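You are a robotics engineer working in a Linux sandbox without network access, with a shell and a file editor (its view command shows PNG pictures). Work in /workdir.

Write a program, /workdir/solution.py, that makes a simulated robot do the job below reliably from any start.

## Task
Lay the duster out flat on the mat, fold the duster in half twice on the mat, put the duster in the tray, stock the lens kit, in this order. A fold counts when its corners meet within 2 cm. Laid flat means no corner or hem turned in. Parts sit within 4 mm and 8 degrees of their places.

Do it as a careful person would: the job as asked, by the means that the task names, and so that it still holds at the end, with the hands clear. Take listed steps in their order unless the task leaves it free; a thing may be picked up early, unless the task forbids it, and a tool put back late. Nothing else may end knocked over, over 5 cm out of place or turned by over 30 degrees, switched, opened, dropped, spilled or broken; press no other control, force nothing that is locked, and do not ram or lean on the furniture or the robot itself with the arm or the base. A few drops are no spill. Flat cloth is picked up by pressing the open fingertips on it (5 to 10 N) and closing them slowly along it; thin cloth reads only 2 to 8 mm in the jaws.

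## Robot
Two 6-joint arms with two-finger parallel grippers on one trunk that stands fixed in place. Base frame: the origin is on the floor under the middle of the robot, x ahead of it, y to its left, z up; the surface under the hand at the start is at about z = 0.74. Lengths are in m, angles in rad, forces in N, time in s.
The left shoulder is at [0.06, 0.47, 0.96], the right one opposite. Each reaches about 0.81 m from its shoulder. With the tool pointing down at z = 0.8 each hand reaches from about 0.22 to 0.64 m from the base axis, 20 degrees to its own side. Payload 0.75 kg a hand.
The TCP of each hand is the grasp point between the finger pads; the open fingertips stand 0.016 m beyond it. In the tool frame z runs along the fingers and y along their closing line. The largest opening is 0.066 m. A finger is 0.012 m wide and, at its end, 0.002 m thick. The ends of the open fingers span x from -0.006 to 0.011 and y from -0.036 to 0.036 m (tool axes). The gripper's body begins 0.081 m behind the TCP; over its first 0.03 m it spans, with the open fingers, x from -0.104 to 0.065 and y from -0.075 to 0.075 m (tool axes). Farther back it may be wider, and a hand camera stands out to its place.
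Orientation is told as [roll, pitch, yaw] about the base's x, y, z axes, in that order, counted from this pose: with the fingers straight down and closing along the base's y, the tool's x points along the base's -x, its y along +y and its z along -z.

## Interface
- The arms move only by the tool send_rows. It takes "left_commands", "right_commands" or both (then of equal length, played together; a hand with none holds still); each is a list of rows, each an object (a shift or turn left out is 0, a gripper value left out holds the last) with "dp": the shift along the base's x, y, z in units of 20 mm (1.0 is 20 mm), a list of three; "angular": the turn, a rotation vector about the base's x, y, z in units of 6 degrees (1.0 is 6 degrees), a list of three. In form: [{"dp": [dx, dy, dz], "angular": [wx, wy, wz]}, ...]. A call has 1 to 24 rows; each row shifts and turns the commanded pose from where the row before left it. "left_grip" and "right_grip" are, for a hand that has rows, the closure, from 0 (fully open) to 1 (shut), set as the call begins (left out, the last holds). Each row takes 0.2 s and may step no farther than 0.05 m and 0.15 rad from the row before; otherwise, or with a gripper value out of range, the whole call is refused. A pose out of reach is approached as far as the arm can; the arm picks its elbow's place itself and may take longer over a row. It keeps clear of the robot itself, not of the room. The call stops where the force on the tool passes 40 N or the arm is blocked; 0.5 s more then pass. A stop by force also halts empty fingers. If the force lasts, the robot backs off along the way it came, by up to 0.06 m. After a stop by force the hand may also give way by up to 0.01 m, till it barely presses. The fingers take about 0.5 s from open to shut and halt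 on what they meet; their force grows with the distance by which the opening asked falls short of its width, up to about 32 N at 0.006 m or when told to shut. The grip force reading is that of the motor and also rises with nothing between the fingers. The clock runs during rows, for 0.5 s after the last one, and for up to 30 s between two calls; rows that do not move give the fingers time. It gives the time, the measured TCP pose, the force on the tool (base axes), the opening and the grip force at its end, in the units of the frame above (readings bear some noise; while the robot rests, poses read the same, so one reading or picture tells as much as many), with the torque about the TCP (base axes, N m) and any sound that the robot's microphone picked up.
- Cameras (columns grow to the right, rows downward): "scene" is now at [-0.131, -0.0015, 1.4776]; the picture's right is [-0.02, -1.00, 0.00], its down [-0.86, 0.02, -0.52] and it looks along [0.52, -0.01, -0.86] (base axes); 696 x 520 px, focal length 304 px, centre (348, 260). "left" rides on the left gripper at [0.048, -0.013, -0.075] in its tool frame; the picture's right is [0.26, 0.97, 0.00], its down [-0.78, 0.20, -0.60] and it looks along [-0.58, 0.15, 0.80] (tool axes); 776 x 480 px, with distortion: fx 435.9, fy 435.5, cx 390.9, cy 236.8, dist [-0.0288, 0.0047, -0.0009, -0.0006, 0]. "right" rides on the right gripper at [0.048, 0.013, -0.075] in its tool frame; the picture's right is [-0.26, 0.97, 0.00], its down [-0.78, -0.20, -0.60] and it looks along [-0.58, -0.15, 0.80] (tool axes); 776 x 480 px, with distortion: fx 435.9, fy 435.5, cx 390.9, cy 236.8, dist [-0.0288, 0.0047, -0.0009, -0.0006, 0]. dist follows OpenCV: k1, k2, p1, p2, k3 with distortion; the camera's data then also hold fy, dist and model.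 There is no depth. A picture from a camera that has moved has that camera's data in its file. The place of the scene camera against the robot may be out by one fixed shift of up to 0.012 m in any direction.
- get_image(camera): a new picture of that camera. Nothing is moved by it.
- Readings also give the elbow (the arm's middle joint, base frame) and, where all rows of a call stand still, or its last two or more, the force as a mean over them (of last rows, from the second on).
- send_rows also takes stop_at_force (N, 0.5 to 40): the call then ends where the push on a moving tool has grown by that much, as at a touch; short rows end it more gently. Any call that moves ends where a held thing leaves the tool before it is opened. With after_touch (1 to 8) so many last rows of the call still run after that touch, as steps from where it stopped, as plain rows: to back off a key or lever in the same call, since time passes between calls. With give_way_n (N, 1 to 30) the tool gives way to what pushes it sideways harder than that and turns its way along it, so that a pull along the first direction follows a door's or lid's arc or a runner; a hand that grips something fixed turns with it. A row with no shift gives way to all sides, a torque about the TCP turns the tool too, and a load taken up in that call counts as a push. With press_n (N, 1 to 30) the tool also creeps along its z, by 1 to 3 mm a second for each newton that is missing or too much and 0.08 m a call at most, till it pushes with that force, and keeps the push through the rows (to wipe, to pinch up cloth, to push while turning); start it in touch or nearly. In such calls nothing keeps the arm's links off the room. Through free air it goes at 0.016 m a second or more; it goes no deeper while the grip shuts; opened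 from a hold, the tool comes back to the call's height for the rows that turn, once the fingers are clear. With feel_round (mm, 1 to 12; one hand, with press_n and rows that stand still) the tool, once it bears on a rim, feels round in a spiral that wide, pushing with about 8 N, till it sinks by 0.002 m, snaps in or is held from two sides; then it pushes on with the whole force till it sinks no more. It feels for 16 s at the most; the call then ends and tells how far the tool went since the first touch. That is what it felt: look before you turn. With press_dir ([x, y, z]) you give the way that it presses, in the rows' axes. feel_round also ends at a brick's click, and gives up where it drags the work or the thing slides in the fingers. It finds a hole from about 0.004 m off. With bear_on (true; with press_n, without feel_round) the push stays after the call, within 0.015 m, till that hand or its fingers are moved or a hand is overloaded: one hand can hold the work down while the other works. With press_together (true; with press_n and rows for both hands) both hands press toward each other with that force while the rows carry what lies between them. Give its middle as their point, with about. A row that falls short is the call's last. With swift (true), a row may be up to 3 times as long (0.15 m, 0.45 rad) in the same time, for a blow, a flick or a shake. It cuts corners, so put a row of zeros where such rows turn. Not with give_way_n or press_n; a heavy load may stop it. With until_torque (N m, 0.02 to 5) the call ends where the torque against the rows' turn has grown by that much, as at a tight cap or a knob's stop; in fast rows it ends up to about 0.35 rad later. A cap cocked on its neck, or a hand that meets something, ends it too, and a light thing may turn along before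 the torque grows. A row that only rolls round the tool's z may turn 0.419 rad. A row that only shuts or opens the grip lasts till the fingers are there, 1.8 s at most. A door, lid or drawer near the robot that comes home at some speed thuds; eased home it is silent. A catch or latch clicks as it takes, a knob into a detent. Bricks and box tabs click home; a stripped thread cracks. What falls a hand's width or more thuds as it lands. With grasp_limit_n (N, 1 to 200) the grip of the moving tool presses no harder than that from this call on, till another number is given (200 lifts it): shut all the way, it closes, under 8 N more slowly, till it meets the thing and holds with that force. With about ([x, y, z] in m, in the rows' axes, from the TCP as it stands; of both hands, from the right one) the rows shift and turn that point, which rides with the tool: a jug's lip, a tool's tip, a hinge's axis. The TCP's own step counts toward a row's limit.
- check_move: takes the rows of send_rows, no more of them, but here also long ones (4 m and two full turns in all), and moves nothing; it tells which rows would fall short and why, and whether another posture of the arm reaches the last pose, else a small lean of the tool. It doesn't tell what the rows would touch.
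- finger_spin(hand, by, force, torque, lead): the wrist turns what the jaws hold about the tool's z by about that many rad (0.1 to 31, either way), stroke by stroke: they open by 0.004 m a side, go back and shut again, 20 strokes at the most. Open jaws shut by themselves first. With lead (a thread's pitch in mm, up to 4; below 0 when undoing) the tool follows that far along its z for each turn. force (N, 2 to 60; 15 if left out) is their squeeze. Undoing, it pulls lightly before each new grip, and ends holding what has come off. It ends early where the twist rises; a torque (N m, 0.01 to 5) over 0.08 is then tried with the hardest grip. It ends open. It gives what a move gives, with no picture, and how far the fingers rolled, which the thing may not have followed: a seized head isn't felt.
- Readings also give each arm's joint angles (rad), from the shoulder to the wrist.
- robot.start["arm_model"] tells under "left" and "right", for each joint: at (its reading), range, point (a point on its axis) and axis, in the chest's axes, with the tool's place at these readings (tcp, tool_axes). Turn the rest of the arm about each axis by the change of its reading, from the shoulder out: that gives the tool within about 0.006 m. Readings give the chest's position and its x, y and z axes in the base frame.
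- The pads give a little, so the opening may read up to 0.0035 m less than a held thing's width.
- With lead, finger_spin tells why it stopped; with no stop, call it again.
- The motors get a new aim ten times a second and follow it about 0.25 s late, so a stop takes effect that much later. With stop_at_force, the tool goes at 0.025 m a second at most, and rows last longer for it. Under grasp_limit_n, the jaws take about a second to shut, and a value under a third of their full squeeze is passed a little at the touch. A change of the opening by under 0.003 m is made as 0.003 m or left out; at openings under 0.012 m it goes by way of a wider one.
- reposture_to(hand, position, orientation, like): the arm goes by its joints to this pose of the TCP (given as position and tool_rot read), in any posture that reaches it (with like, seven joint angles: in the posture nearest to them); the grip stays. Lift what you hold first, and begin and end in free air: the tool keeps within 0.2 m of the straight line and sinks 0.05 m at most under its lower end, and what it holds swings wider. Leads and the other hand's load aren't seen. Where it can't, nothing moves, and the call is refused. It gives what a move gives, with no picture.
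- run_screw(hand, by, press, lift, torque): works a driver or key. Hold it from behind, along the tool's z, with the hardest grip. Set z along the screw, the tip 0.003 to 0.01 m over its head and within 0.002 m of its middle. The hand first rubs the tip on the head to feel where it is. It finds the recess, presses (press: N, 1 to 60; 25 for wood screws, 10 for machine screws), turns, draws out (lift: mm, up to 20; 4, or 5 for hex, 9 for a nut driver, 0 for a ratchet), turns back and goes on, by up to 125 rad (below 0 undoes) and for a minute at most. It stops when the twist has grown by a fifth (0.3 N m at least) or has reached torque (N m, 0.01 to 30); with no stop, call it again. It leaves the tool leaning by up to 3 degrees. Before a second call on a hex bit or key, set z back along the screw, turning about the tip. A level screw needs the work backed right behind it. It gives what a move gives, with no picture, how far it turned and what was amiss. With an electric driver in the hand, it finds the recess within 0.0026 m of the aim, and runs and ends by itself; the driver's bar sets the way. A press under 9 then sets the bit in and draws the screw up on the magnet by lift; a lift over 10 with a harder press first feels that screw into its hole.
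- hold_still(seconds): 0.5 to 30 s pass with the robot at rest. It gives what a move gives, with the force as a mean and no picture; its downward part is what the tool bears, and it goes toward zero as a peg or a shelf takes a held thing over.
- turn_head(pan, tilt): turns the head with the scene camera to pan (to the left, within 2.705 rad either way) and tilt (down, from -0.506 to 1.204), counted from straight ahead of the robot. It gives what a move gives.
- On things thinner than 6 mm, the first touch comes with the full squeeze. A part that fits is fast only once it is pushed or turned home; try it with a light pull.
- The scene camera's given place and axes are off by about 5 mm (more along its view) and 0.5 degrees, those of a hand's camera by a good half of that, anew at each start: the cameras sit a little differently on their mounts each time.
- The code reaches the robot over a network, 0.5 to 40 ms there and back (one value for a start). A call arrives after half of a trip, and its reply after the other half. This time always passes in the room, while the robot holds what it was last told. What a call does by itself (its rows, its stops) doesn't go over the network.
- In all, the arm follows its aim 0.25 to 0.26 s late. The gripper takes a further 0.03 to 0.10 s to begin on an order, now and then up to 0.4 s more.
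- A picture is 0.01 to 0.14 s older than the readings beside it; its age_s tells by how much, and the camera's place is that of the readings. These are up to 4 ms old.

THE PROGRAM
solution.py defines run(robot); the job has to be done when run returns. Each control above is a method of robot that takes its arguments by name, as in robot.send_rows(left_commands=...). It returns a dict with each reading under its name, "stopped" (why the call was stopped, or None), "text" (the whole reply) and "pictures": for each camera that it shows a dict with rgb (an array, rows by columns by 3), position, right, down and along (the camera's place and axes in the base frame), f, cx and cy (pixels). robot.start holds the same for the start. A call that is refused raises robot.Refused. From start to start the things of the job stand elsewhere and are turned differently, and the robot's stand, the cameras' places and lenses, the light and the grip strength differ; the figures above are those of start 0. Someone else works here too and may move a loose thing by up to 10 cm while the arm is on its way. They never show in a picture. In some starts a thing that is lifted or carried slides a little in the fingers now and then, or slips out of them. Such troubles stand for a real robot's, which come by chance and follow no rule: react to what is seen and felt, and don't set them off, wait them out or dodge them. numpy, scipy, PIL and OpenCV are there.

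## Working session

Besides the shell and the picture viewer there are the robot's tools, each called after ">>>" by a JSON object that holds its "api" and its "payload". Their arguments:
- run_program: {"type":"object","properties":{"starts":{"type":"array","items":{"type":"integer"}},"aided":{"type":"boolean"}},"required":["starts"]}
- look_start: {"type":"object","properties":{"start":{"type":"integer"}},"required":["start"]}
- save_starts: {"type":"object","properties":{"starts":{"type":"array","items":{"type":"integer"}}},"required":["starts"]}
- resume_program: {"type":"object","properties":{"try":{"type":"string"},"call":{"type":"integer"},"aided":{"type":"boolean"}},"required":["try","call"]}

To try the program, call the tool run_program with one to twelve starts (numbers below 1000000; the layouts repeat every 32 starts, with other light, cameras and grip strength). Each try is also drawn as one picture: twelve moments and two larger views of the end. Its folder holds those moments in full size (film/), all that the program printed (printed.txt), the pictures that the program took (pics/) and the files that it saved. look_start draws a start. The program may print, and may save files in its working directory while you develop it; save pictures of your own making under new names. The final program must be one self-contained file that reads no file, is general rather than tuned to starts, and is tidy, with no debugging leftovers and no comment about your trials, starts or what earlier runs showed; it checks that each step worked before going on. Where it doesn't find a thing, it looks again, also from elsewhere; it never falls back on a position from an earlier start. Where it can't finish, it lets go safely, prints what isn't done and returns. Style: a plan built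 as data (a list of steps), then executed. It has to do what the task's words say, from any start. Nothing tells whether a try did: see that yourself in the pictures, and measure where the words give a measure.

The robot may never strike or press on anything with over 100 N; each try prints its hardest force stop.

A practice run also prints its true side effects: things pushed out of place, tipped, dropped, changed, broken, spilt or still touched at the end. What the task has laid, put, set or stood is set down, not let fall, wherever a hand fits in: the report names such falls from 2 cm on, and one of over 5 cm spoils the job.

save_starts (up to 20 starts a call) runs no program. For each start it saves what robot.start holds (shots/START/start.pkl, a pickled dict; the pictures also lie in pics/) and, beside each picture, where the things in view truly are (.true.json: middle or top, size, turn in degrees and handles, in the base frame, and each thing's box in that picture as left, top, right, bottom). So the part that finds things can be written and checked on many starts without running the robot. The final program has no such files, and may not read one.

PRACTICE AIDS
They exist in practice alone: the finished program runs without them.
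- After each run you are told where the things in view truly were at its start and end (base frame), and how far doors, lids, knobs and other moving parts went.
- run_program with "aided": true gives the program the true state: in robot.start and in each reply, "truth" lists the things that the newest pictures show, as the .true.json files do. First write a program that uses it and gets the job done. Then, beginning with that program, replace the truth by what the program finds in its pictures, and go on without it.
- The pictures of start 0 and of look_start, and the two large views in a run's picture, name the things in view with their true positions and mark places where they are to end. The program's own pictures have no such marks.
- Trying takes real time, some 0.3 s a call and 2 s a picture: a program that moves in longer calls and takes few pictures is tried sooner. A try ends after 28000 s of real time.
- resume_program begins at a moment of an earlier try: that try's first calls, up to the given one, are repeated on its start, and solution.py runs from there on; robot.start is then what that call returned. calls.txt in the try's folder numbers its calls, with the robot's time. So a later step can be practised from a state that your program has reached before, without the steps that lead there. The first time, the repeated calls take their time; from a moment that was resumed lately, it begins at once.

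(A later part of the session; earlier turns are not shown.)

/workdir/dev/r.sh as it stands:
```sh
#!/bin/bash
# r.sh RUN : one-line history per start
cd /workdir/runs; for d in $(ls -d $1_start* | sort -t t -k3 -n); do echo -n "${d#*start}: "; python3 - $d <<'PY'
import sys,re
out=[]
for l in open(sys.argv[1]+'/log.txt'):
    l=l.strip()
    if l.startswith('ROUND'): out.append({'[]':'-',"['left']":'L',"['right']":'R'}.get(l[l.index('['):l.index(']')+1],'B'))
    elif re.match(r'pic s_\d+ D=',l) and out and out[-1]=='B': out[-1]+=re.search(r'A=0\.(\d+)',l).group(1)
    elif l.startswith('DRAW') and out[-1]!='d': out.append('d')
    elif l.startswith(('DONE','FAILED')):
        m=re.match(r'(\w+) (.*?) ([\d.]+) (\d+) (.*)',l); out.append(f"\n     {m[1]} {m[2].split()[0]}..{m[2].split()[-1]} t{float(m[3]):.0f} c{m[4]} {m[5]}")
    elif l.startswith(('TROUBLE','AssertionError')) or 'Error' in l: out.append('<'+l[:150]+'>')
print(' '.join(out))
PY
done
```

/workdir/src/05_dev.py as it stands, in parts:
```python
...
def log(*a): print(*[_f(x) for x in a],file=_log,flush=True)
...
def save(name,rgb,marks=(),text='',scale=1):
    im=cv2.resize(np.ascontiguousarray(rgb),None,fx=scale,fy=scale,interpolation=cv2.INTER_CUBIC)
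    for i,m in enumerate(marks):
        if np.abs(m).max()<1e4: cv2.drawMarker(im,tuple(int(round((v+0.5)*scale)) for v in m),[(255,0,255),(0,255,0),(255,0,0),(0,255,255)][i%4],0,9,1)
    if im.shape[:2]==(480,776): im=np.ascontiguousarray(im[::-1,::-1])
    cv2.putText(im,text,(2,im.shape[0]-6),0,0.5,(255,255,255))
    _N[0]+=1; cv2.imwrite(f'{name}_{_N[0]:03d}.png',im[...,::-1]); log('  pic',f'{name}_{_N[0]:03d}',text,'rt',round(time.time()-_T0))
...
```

>>> {"api": "run_program", "payload": {"starts": [0,1,2,3,4,5,8,12,30,6], "aided": true}}

```text
start 0: the program ran to its end; ended at 407 s after 306 calls; force stops 1, the hardest at 42 N; side effects: none; picture: runs/067_start0/film.png
truly, at the start (base frame, m): duster middle [0.465, 0.035, 0.756], its own corners [[0.46, 0.122, 0.741], [0.512, 0.048, 0.754], [0.449, -0.105, 0.743], [0.418, 0.025, 0.745]], 19% lying open; mat top [0.463, 0.089, 0.741], turned -90.0 degrees; tray top [0.403, -0.236, 0.744], turned -90.0 degrees; lens spray bottle middle [0.498, -0.416, 0.788], turned -163.0 degrees; lens brush middle [0.546, -0.381, 0.79], turned -57.0 degrees; air blower middle [0.737, -0.421, 0.79], turned 53.0 degrees; swab tube middle [0.309, -0.417, 0.78], turned 154.0 degrees; tray middle [0.435, -0.236, 0.752], turned -90.0 degrees
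truly, at the end (base frame, m): duster middle [0.426, 0.047, 0.742], its own corners [[0.585, 0.206, 0.746], [0.267, 0.204, 0.744], [0.27, -0.109, 0.742], [0.58, -0.11, 0.741]], 100% lying open; mat top [0.463, 0.089, 0.741], turned -90.0 degrees; tray top [0.404, -0.237, 0.744], turned -90.0 degrees; lens spray bottle middle [0.498, -0.416, 0.788], turned -163.0 degrees; lens brush middle [0.546, -0.381, 0.79], turned -57.0 degrees; air blower middle [0.737, -0.421, 0.79], turned 53.0 degrees; swab tube middle [0.309, -0.417, 0.78], turned 154.0 degrees; thumb nut middle [0.348, 0.434, 0.747], turned -90.0 degrees; screw terminal middle [0.323, 0.584, 0.756], turned -90.0 degrees; thumb nut middle [0.383, 0.499, 0.747], turned -90.0 degrees; thumb nut middle [0.423, 0.434, 0.747], turned -90.0 degrees; screw terminal middle [0.323, 0.616, 0.756], turned -90.0 degrees; supply module middle [0.473, 0.544, 0.761], turned -95.0 degrees; tray middle [0.436, -0.237, 0.752], turned -90.0 degrees; clamp bar middle [0.538, 0.439, 0.744], turned 0.0 degrees
EXC

start 1: the program ran to its end; ended at 337 s after 251 calls; force stops 0; side effects: none; picture: runs/067_start1/film.png
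truly, at the start (base frame, m): duster middle [0.448, 0.166, 0.763], its own corners [[0.369, 0.222, 0.741], [0.459, 0.182, 0.742], [0.532, 0.06, 0.741], [0.54, 0.192, 0.742]], 20% lying open; mat top [0.463, 0.189, 0.741], turned -90.0 degrees; tray top [0.403, -0.136, 0.744], turned -90.0 degrees; lens spray bottle middle [0.439, -0.324, 0.788], turned 95.0 degrees; lens brush middle [0.584, -0.278, 0.79], turned -62.0 degrees; air blower middle [0.647, -0.208, 0.79], turned 89.0 degrees; swab tube middle [0.651, -0.292, 0.78], turned 47.0 degrees; tray middle [0.435, -0.136, 0.752], turned -90.0 degrees
truly, at the end (base frame, m): duster middle [0.432, 0.084, 0.743], its own corners [[0.267, 0.144, 0.741], [0.584, 0.159, 0.744], [0.591, 0.156, 0.748], [0.286, 0.152, 0.758]], 51% lying open; mat top [0.463, 0.189, 0.741], turned -90.0 degrees; tray top [0.403, -0.138, 0.744], turned -91.0 degrees; lens spray bottle middle [0.439, -0.324, 0.788], turned 95.0 degrees; lens brush middle [0.584, -0.278, 0.79], turned -62.0 degrees; air blower middle [0.647, -0.208, 0.79], turned 89.0 degrees; swab tube middle [0.651, -0.292, 0.78], turned 47.0 degrees; thumb nut middle [0.348, 0.534, 0.747], turned -90.0 degrees; thumb nut middle [0.423, 0.534, 0.747], turned -90.0 degrees; thumb nut middle [0.383, 0.599, 0.747], turned -90.0 degrees; screw terminal middle [0.323, 0.684, 0.756], turned -90.0 degrees; tray middle [0.435, -0.138, 0.752], turned -91.0 degrees; screw terminal middle [0.323, 0.716, 0.756], turned -90.0 degrees; supply module middle [0.473, 0.644, 0.761], turned -95.0 degrees; clamp bar middle [0.538, 0.539, 0.744], turned 0.0 degrees
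not done: fold the duster once
not done: fold the duster again
not done: put the duster in the tray
not done: stock the lens spray bottle
not done: stock the lens brush
not done: stock the air blower
not done: stock the swab tube

start 2: the program ran to its end; ended at 860 s after 619 calls; force stops 1, the hardest at 40 N; side effects: lens cloth is still touched; picture: runs/067_start2/film.png
truly, at the start (base frame, m): duster middle [0.551, 0.108, 0.761], its own corners [[0.515, 0.182, 0.741], [0.577, 0.123, 0.75], [0.607, -0.019, 0.741], [0.642, 0.106, 0.741]], 22% lying open; mat top [0.513, 0.089, 0.741], turned -90.0 degrees; tray top [0.453, -0.236, 0.744], turned -90.0 degrees; lens spray bottle middle [0.444, -0.391, 0.788], turned 132.0 degrees; lens brush middle [0.662, -0.441, 0.79], turned -110.0 degrees; air blower middle [0.713, -0.398, 0.79], turned -99.0 degrees; swab tube middle [0.37, -0.423, 0.78], turned 1.0 degrees; tray middle [0.485, -0.236, 0.752], turned -90.0 degrees
truly, at the end (base frame, m): duster middle [0.364, 0.163, 0.75], its own corners [[0.511, 0.166, 0.746], [0.333, -0.029, 0.755], [0.489, 0.157, 0.75], [0.317, 0.323, 0.772]], 43% lying open; mat top [0.513, 0.089, 0.741], turned -90.0 degrees; lens spray bottle middle [0.444, -0.391, 0.788], turned 132.0 degrees; lens brush middle [0.662, -0.441, 0.79], turned -110.0 degrees; air blower middle [0.713, -0.398, 0.79], turned -99.0 degrees; swab tube middle [0.37, -0.423, 0.78], turned 1.0 degrees; thumb nut middle [0.473, 0.434, 0.747], turned -90.0 degrees; screw terminal middle [0.373, 0.584, 0.756], turned -90.0 degrees; screw terminal middle [0.373, 0.616, 0.756], turned -90.0 degrees; clamp bar middle [0.588, 0.439, 0.744], turned 0.0 degrees; supply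 module middle [0.523, 0.544, 0.761], turned -95.0 degrees; tray middle [0.487, -0.239, 0.752], turned -90.0 degrees; backup battery middle [0.623, 0.544, 0.761], turned -86.0 degrees
EXC

start 3: the program ran to its end; ended at 823 s after 619 calls; force stops 0; side effects: lens cloth is still touched; picture: runs/067_start3/film.png
truly, at the start (base frame, m): duster middle [0.411, 0.043, 0.76], its own corners [[0.383, 0.104, 0.741], [0.418, 0.064, 0.759], [0.461, -0.078, 0.742], [0.361, 0.016, 0.746]], 20% lying open; mat top [0.463, 0.089, 0.741], turned -90.0 degrees; tray top [0.403, -0.236, 0.744], turned -90.0 degrees; lens spray bottle middle [0.622, -0.447, 0.788], turned 27.0 degrees; lens brush middle [0.629, -0.357, 0.79], turned -71.0 degrees; air blower middle [0.317, -0.422, 0.79], turned -60.0 degrees; swab tube middle [0.501, -0.386, 0.78], turned 1.0 degrees; tray middle [0.435, -0.236, 0.752], turned -90.0 degrees
truly, at the end (base frame, m): duster middle [0.416, 0.021, 0.761], its own corners [[0.262, -0.108, 0.752], [0.417, 0.032, 0.741], [0.473, 0.163, 0.816], [0.373, 0.055, 0.749]], 26% lying open; mat top [0.463, 0.089, 0.741], turned -90.0 degrees; tray top [0.403, -0.236, 0.744], turned -90.0 degrees; lens spray bottle middle [0.622, -0.447, 0.788], turned 27.0 degrees; lens brush middle [0.629, -0.357, 0.79], turned -71.0 degrees; air blower middle [0.317, -0.422, 0.79], turned -60.0 degrees; swab tube middle [0.501, -0.386, 0.78], turned 1.0 degrees; clamp bar middle [0.538, 0.439, 0.744], turned 0.0 degrees; thumb nut middle [0.423, 0.434, 0.747], turned -90.0 degrees; thumb nut middle [0.348, 0.434, 0.747], turned -90.0 degrees; thumb nut middle [0.383, 0.499, 0.747], turned -90.0 degrees; lens wipe carton middle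 [0.883, 0.199, 0.757], turned -87.0 degrees; supply module middle [0.473, 0.544, 0.761], turned -95.0 degrees; tray middle [0.435, -0.236, 0.752], turned -90.0 degrees; backup battery middle [0.573, 0.544, 0.761], turned -86.0 degrees; leaflet middle [0.769, -0.169, 0.873], turned -90.0 degrees
EXC

start 4: the program ran to its end; ended at 343 s after 236 calls; force stops 0; side effects: none; picture: runs/067_start4/film.png
truly, at the start (base frame, m): duster middle [0.477, 0.146, 0.76], its own corners [[0.47, 0.228, 0.741], [0.515, 0.163, 0.741], [0.456, 0.003, 0.743], [0.536, 0.152, 0.742]], 21% lying open; mat top [0.463, 0.189, 0.741], turned -90.0 degrees; tray top [0.403, -0.136, 0.744], turned -90.0 degrees; lens spray bottle middle [0.651, -0.227, 0.788], turned -163.0 degrees; lens brush middle [0.651, -0.314, 0.79], turned -60.0 degrees; air blower middle [0.402, -0.309, 0.79], turned -78.0 degrees; swab tube middle [0.541, -0.339, 0.78], turned -107.0 degrees; tray middle [0.435, -0.136, 0.752], turned -90.0 degrees
truly, at the end (base frame, m): duster middle [0.424, 0.158, 0.742], its own corners [[0.261, 0.01, 0.75], [0.278, 0.319, 0.741], [0.593, 0.307, 0.741], [0.572, -0.004, 0.746]], 98% lying open; mat top [0.463, 0.189, 0.741], turned -90.0 degrees; tray top [0.403, -0.137, 0.744], turned -90.0 degrees; lens spray bottle middle [0.651, -0.227, 0.788], turned -163.0 degrees; lens brush middle [0.651, -0.314, 0.79], turned -60.0 degrees; air blower middle [0.402, -0.309, 0.79], turned -78.0 degrees; swab tube middle [0.541, -0.339, 0.78], turned -107.0 degrees; thumb nut middle [0.348, 0.534, 0.747], turned -90.0 degrees; thumb nut middle [0.423, 0.534, 0.747], turned -90.0 degrees; thumb nut middle [0.383, 0.599, 0.747], turned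 -90.0 degrees; screw terminal middle [0.323, 0.684, 0.756], turned -90.0 degrees; screw terminal middle [0.323, 0.716, 0.756], turned -90.0 degrees; supply module middle [0.473, 0.644, 0.761], turned -95.0 degrees; tray middle [0.435, -0.137, 0.752], turned -90.0 degrees; clamp bar middle [0.538, 0.539, 0.744], turned 0.0 degrees
EXC

start 5: the program ran to its end; ended at 847 s after 619 calls; force stops 0; side effects: lens cloth is still touched; picture: runs/067_start5/film.png
truly, at the start (base frame, m): duster middle [0.408, 0.177, 0.761], its own corners [[0.355, 0.236, 0.741], [0.423, 0.199, 0.752], [0.508, 0.087, 0.741], [0.47, 0.186, 0.748]], 18% lying open; mat top [0.463, 0.189, 0.741], turned -90.0 degrees; tray top [0.403, -0.136, 0.744], turned -90.0 degrees; lens spray bottle middle [0.314, -0.331, 0.788], turned -83.0 degrees; lens brush middle [0.646, -0.291, 0.79], turned -87.0 degrees; air blower middle [0.58, -0.361, 0.79], turned -106.0 degrees; swab tube middle [0.619, -0.131, 0.78], turned -168.0 degrees; tray middle [0.435, -0.136, 0.752], turned -90.0 degrees
truly, at the end (base frame, m): duster middle [0.403, 0.246, 0.758], its own corners [[0.454, 0.241, 0.76], [0.43, 0.217, 0.745], [0.312, 0.196, 0.742], [0.419, 0.174, 0.741]], 20% lying open; mat top [0.463, 0.189, 0.741], turned -90.0 degrees; tray top [0.403, -0.136, 0.744], turned -90.0 degrees; lens spray bottle middle [0.314, -0.331, 0.788], turned -83.0 degrees; lens brush middle [0.646, -0.291, 0.79], turned -87.0 degrees; air blower middle [0.58, -0.361, 0.79], turned -106.0 degrees; swab tube middle [0.619, -0.131, 0.78], turned -168.0 degrees; thumb nut middle [0.348, 0.534, 0.747], turned -90.0 degrees; thumb nut middle [0.423, 0.534, 0.747], turned -90.0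 degrees; tray middle [0.435, -0.136, 0.752], turned -90.0 degrees; thumb nut middle [0.383, 0.599, 0.747], turned -90.0 degrees; clamp bar middle [0.538, 0.539, 0.744], turned 0.0 degrees
EXC

start 8: the program ran to its end; ended at 511 s after 374 calls; force stops 0; side effects: none; picture: runs/067_start8/film.png
truly, at the start (base frame, m): duster middle [0.472, 0.224, 0.763], its own corners [[0.415, 0.292, 0.741], [0.484, 0.229, 0.746], [0.571, 0.125, 0.741], [0.444, 0.181, 0.741]], 19% lying open; mat top [0.513, 0.239, 0.741], turned -90.0 degrees; tray top [0.453, -0.086, 0.744], turned -90.0 degrees; lens spray bottle middle [0.515, -0.265, 0.788], turned -111.0 degrees; lens brush middle [0.654, -0.163, 0.79], turned -59.0 degrees; air blower middle [0.416, -0.238, 0.79], turned 22.0 degrees; swab tube middle [0.534, -0.32, 0.78], turned -174.0 degrees; tray middle [0.485, -0.086, 0.752], turned -90.0 degrees
truly, at the end (base frame, m): duster middle [0.482, 0.206, 0.742], its own corners [[0.634, 0.046, 0.747], [0.344, 0.064, 0.755], [0.332, 0.364, 0.741], [0.647, 0.359, 0.741]], 99% lying open; mat top [0.513, 0.239, 0.741], turned -90.0 degrees; tray top [0.453, -0.086, 0.744], turned -90.0 degrees; lens spray bottle middle [0.515, -0.265, 0.788], turned -111.0 degrees; lens brush middle [0.654, -0.163, 0.79], turned -59.0 degrees; air blower middle [0.416, -0.238, 0.79], turned 22.0 degrees; swab tube middle [0.534, -0.32, 0.78], turned -174.0 degrees; thumb nut middle [0.398, 0.584, 0.747], turned -90.0 degrees; thumb nut middle [0.473, 0.584, 0.747], turned -90.0 degrees; thumb nut middle [0.433, 0.649, 0.747], turned -90.0 degrees; screw terminal middle [0.373, 0.734, 0.756], turned -90.0 degrees
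EXC

start 12: the program ran to its end; ended at 867 s after 619 calls; force stops 1, the hardest at 42 N; side effects: lens cloth is still touched; picture: runs/067_start12/film.png
truly, at the start (base frame, m): duster middle [0.391, 0.083, 0.762], its own corners [[0.373, 0.175, 0.741], [0.422, 0.103, 0.742], [0.36, -0.069, 0.741], [0.452, 0.092, 0.741]], 22% lying open; mat top [0.463, 0.139, 0.741], turned -90.0 degrees; tray top [0.403, -0.186, 0.744], turned -90.0 degrees; lens spray bottle middle [0.618, -0.238, 0.788], turned -127.0 degrees; lens brush middle [0.716, -0.339, 0.79], turned -85.0 degrees; air blower middle [0.48, -0.356, 0.79], turned 139.0 degrees; swab tube middle [0.376, -0.4, 0.78], turned -12.0 degrees; tray middle [0.435, -0.186, 0.752], turned -90.0 degrees
truly, at the end (base frame, m): duster middle [0.426, 0.177, 0.768], its own corners [[0.394, 0.16, 0.741], [0.313, 0.149, 0.745], [0.477, 0.185, 0.741], [0.488, 0.251, 0.748]], 23% lying open; mat top [0.463, 0.139, 0.741], turned -90.0 degrees; tray top [0.403, -0.186, 0.744], turned -90.0 degrees; lens spray bottle middle [0.618, -0.238, 0.788], turned -127.0 degrees; lens brush middle [0.716, -0.339, 0.79], turned -85.0 degrees; air blower middle [0.48, -0.356, 0.79], turned 139.0 degrees; swab tube middle [0.376, -0.4, 0.78], turned -12.0 degrees; clamp bar middle [0.538, 0.489, 0.744], turned 0.0 degrees; thumb nut middle [0.423, 0.484, 0.747], turned -90.0 degrees; thumb nut middle [0.348, 0.484, 0.747], turned -90.0 degrees; thumb nut middle [0.383, 0.549, 0.747], turned -90.0 degrees; supply module middle [0.473, 0.594, 0.761], turned -95.0 degrees; backup battery middle [0.573, 0.594, 0.761], turned -86.0 degrees; lens wipe carton middle [0.883, 0.249, 0.757], turned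 -87.0 degrees; leaflet middle [0.772, -0.079, 0.873], turned -96.0 degrees; ferrule carton middle [0.888, 0.409, 0.777], turned -95.0 degrees
EXC

start 30: the program ran to its end; ended at 792 s after 619 calls; force stops 0; side effects: lens cloth is still touched; picture: runs/067_start30/film.png
truly, at the start (base frame, m): duster middle [0.494, 0.23, 0.762], its own corners [[0.465, 0.326, 0.741], [0.517, 0.25, 0.758], [0.569, 0.114, 0.741], [0.407, 0.165, 0.746]], 24% lying open; mat top [0.463, 0.289, 0.741], turned -90.0 degrees; tray top [0.403, -0.036, 0.744], turned -90.0 degrees; lens spray bottle middle [0.296, -0.193, 0.788], turned 57.0 degrees; lens brush middle [0.572, -0.243, 0.79], turned -87.0 degrees; air blower middle [0.407, -0.235, 0.79], turned -28.0 degrees; swab tube middle [0.505, -0.21, 0.78], turned -75.0 degrees; tray middle [0.435, -0.036, 0.752], turned -90.0 degrees
truly, at the end (base frame, m): duster middle [0.438, 0.227, 0.759], its own corners [[0.367, 0.197, 0.757], [0.355, 0.114, 0.741], [0.383, 0.143, 0.749], [0.5, 0.302, 0.782]], 36% lying open; mat top [0.463, 0.289, 0.741], turned -90.0 degrees; lens spray bottle middle [0.296, -0.193, 0.788], turned 57.0 degrees; lens brush middle [0.572, -0.243, 0.79], turned -87.0 degrees; swab tube middle [0.505, -0.21, 0.78], turned -75.0 degrees; tray middle [0.435, -0.036, 0.752], turned -90.0 degrees; clamp bar middle [0.538, 0.639, 0.744], turned 0.0 degrees; thumb nut middle [0.423, 0.634, 0.747], turned -90.0 degrees; thumb nut middle [0.348, 0.634, 0.747], turned -90.0 degrees; lens wipe carton middle [0.883, 0.399, 0.757], turned -87.0 degrees; thumb nut middle [0.383, 0.699, 0.747], turned -90.0 degrees; supply module middle [0.473, 0.744, 0.761], turned -95.0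 degrees; backup battery middle [0.573, 0.744, 0.761], turned -86.0 degrees
EXC

start 6: the program ran to its end; ended at 839 s after 619 calls; force stops 2, the hardest at 55 N; side effects: none; picture: runs/067_start6/film.png
truly, at the start (base frame, m): duster middle [0.441, 0.149, 0.764], its own corners [[0.418, 0.224, 0.741], [0.467, 0.159, 0.741], [0.434, 0.009, 0.742], [0.503, 0.154, 0.741]], 20% lying open; tray top [0.403, -0.136, 0.744], turned -90.0 degrees; lens spray bottle middle [0.379, -0.305, 0.788], turned -79.0 degrees; lens brush middle [0.687, -0.238, 0.79], turned -116.0 degrees; air blower middle [0.324, -0.383, 0.79], turned -56.0 degrees; swab tube middle [0.498, -0.342, 0.78], turned 172.0 degrees; tray middle [0.435, -0.136, 0.752], turned -90.0 degrees; leaflet middle [0.794, 0.01, 0.873], turned -88.0 degrees; thumb nut middle [0.423, 0.534, 0.747], turned -90.0 degrees; thumb nut middle [0.348, 0.534, 0.747], turned -90.0 degrees
truly, at the end (base frame, m): duster middle [0.433, 0.16, 0.743], its own corners [[0.591, 0.003, 0.741], [0.277, 0.01, 0.749], [0.283, 0.321, 0.745], [0.594, 0.314, 0.741]], 97% lying open; mat top [0.463, 0.189, 0.741], turned -90.0 degrees; lens spray bottle middle [0.379, -0.305, 0.788], turned -79.0 degrees; lens brush middle [0.687, -0.238, 0.79], turned -116.0 degrees; air blower middle [0.324, -0.383, 0.79], turned -56.0 degrees; tray middle [0.456, -0.15, 0.752], turned -94.0 degrees; clamp bar middle [0.538, 0.539, 0.744], turned 0.0 degrees; lens wipe carton middle [0.883, 0.299, 0.757], turned -87.0 degrees; thumb nut middle [0.423, 0.534, 0.747], turned -90.0 degrees; leaflet middle [0.794, 0.01, 0.873], turned -88.0 degrees; ferrule carton middle [0.888, 0.459, 0.777], turned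 -95.0 degrees; thumb nut middle [0.348, 0.534, 0.747], turned -90.0 degrees; backup battery middle [0.573, 0.644, 0.761], turned -86.0 degrees; supply module middle [0.473, 0.644, 0.761], turned -95.0 degrees; thumb nut middle [0.383, 0.599, 0.747], turned -90.0 degrees; spare fuse carton middle [0.883, 0.569, 0.762], turned -86.0 degrees
EXC
```

```bash
cd /workdir; dev/r.sh 067
```

```text
0: - L B042 B084 - B092 - B084 - B088 - d - B093 - d <TypeError: 'NoneType' object is not subscriptable>
1: - L L B043 B080 - B090 - d 
     DONE lay..flat t279 c209 [[310.0, 314.0, 436.0], 0.97, 0.755] 
     FAILED fold..once t337 c251 [[21.0, 317.0, 324.0], 0.51, 0.758]
2: - L L B048 B093 - B101 - B104 - d - L B066 B086 - L B058 B051 L L B048 B067 L B038 B064 L B055 <AssertionError: too many calls>
3: - L L L L B077 B053 L B036 - L B035 - - - L B053 B090 - R B056 - L B037 - L L B044 - L <AssertionError: too many calls>
4: - L L B029 B061 L B048 B096 - B094 - d <TypeError: 'NoneType' object is not subscriptable>
5: - L B043 B093 - L B045 B050 L L L L B040 R B055 B068 L L B045 B082 - L L B042 - L L L L <AssertionError: too many calls>
6: - - L L B049 - L L L L L L L L B042 B101 - B094 - d - L B056 B080 - B096 - d 
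     DONE lay..flat t832 c612 [[311.0, 314.0, 443.0], 0.97, 0.757] <AssertionError: too many calls>
8: - L L B046 B075 L B046 B050 L L B045 B080 - d <TypeError: 'NoneType' object is not subscriptable>
12: - L L L B050 L B045 B026 R B064 B078 - R B056 R B050 B077 L B060 B082 - L B041 B063 L B049 B084 - L <AssertionError: too many calls>
30: - L B048 - L L L L L L L L L L B044 R B048 B096 - L L L B036 B093 - L L <AssertionError: too many calls>
```

```bash
cd /workdir && tail -8 runs/067_start0/log.txt | cut -c1-200; python3 dev/m.py 067_5 10 190 v,s 0 125
```

```text
  File "solution.py", line 1097, in draw_onto_mat
    drag(rig, {"left": (start, shift * min(1, 1 - (norm(ahead) - 0.02) / norm(shift)))})
    ~~~~^^^^^^^^^^^^^^^^^^^^^^^^^^^^^^^^^^^^^^^^^^^^^^^^^^^^^^^^^^^^^^^^^^^^^^^^^^^^^^^^
  File "solution.py", line 857, in drag
    wrists = {hand: stroke_wrist(hand, *stroke)[1:] for hand, stroke in strokes.items()}
                    ~~~~~~~~~~~~~~~~~~~~~~~~~~~^^^^
TypeError: 'NoneType' object is not subscriptable

(1900, 1330)
```

View /workdir/pics/a.png

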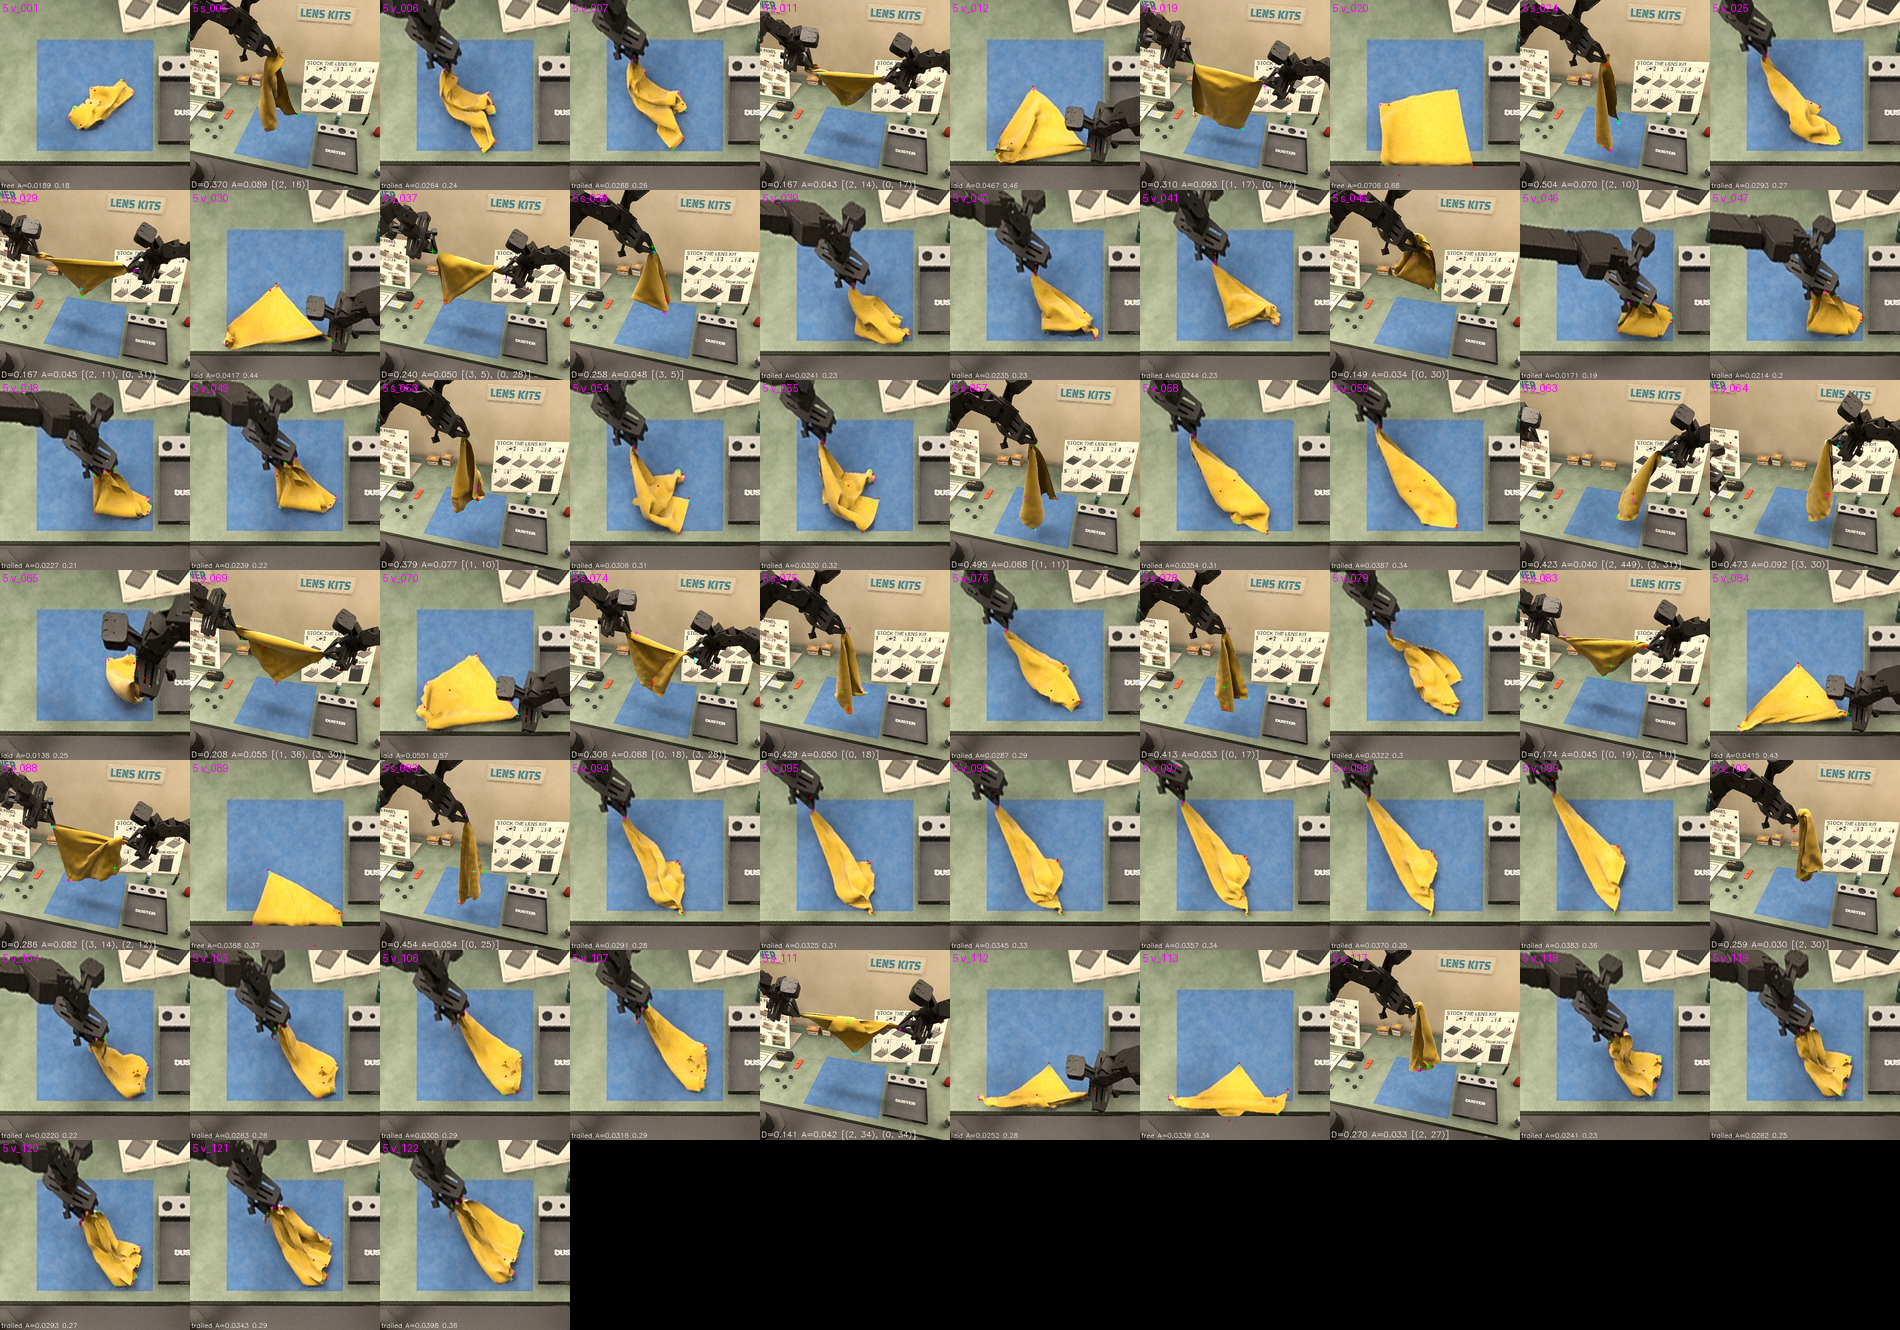

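```bash
cd /workdir && cat > dev/lays.py <<'EOF'
import sys,re,glob
from PIL import Image, ImageDraw
run=sys.argv[1]; w=int(sys.argv[2]); cols=int(sys.argv[3]); ims=[]
for d in sorted(glob.glob(f'/workdir/runs/{run}_start*'),key=lambda d:int(d.split('start')[1])):
    pics=[l.split() for l in open(d+'/log.txt') if re.match(r'  pic [sv]_',l)]
    for a,b in zip(pics,pics[1:]):
        if a[1][0]=='s' and len(a)>3 and a[3].startswith('A=') and b[2]=='free' and float(a[3][2:])>float(sys.argv[4]) and sum('(' in x for x in a)==2:
            for p in (a,b):
                im=Image.open(f'{d}/{p[1]}.png').convert('RGB').resize((w,w),Image.LANCZOS); ImageDraw.Draw(im).text((3,2),d.split('start')[1]+' '+p[1],fill=(255,0,255)); ims.append(im)
W=Image.new('RGB',(w*cols,w*-(-len(ims)//cols)))
for i,im in enumerate(ims): W.paste(im,(i%cols*w,i//cols*w))
W.save('/workdir/pics/a.png'); print(W.size)
EOF
python3 dev/lays.py 067 200 10 0.077
```

```text
(2000, 1200)
```

View /workdir/pics/a.png

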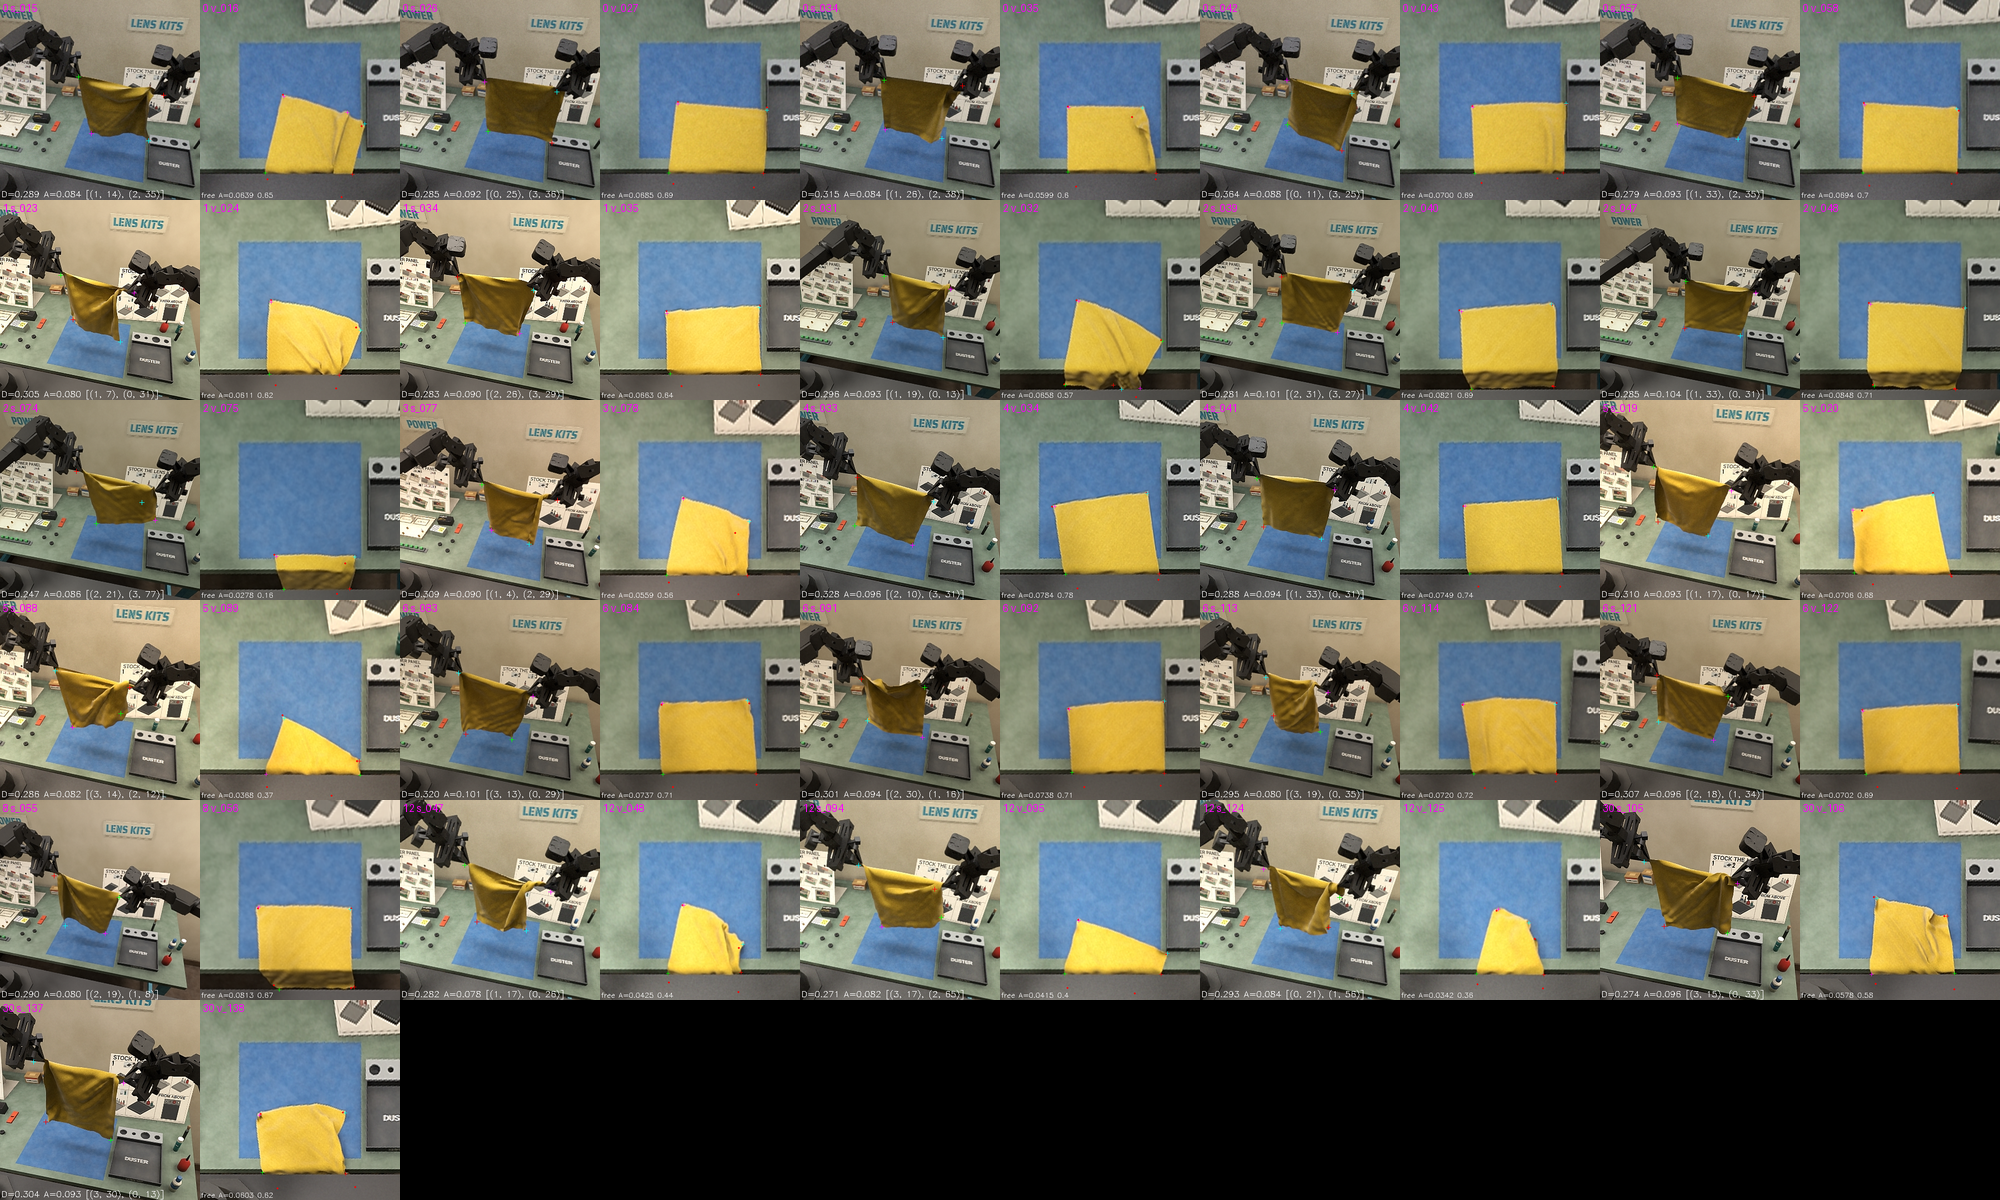

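```bash
cd /workdir && cat > dev/tri.py <<'EOF'
import sys,re,glob
from PIL import Image, ImageDraw
run=sys.argv[1]; w=int(sys.argv[2]); cols=int(sys.argv[3]); ims=[]
for d in sorted(glob.glob(f'/workdir/runs/{run}_start*'),key=lambda d:int(d.split('start')[1])):
    pics=[l.split() for l in open(d+'/log.txt') if re.match(r'  pic [sv]_',l)]
    for a,b in zip(pics,pics[1:]):
        if a[2]=='laid' and b[1][0]=='s' and sum('(' in x for x in b)==2:
            for p in (a,b):
                im=Image.open(f'{d}/{p[1]}.png').convert('RGB'); im=im.crop((60,120,380,440) if p is a else (20,90,320,390)).resize((w,w),Image.LANCZOS); ImageDraw.Draw(im).text((3,2),d.split('start')[1]+' '+p[1],fill=(255,0,255)); ims.append(im)
W=Image.new('RGB',(w*cols,w*-(-len(ims)//cols)))
for i,im in enumerate(ims): W.paste(im,(i%cols*w,i//cols*w))
W.save('/workdir/pics/a.png'); print(W.size)
EOF
python3 dev/tri.py 067 200 10
```

```text
(2000, 1400)
```

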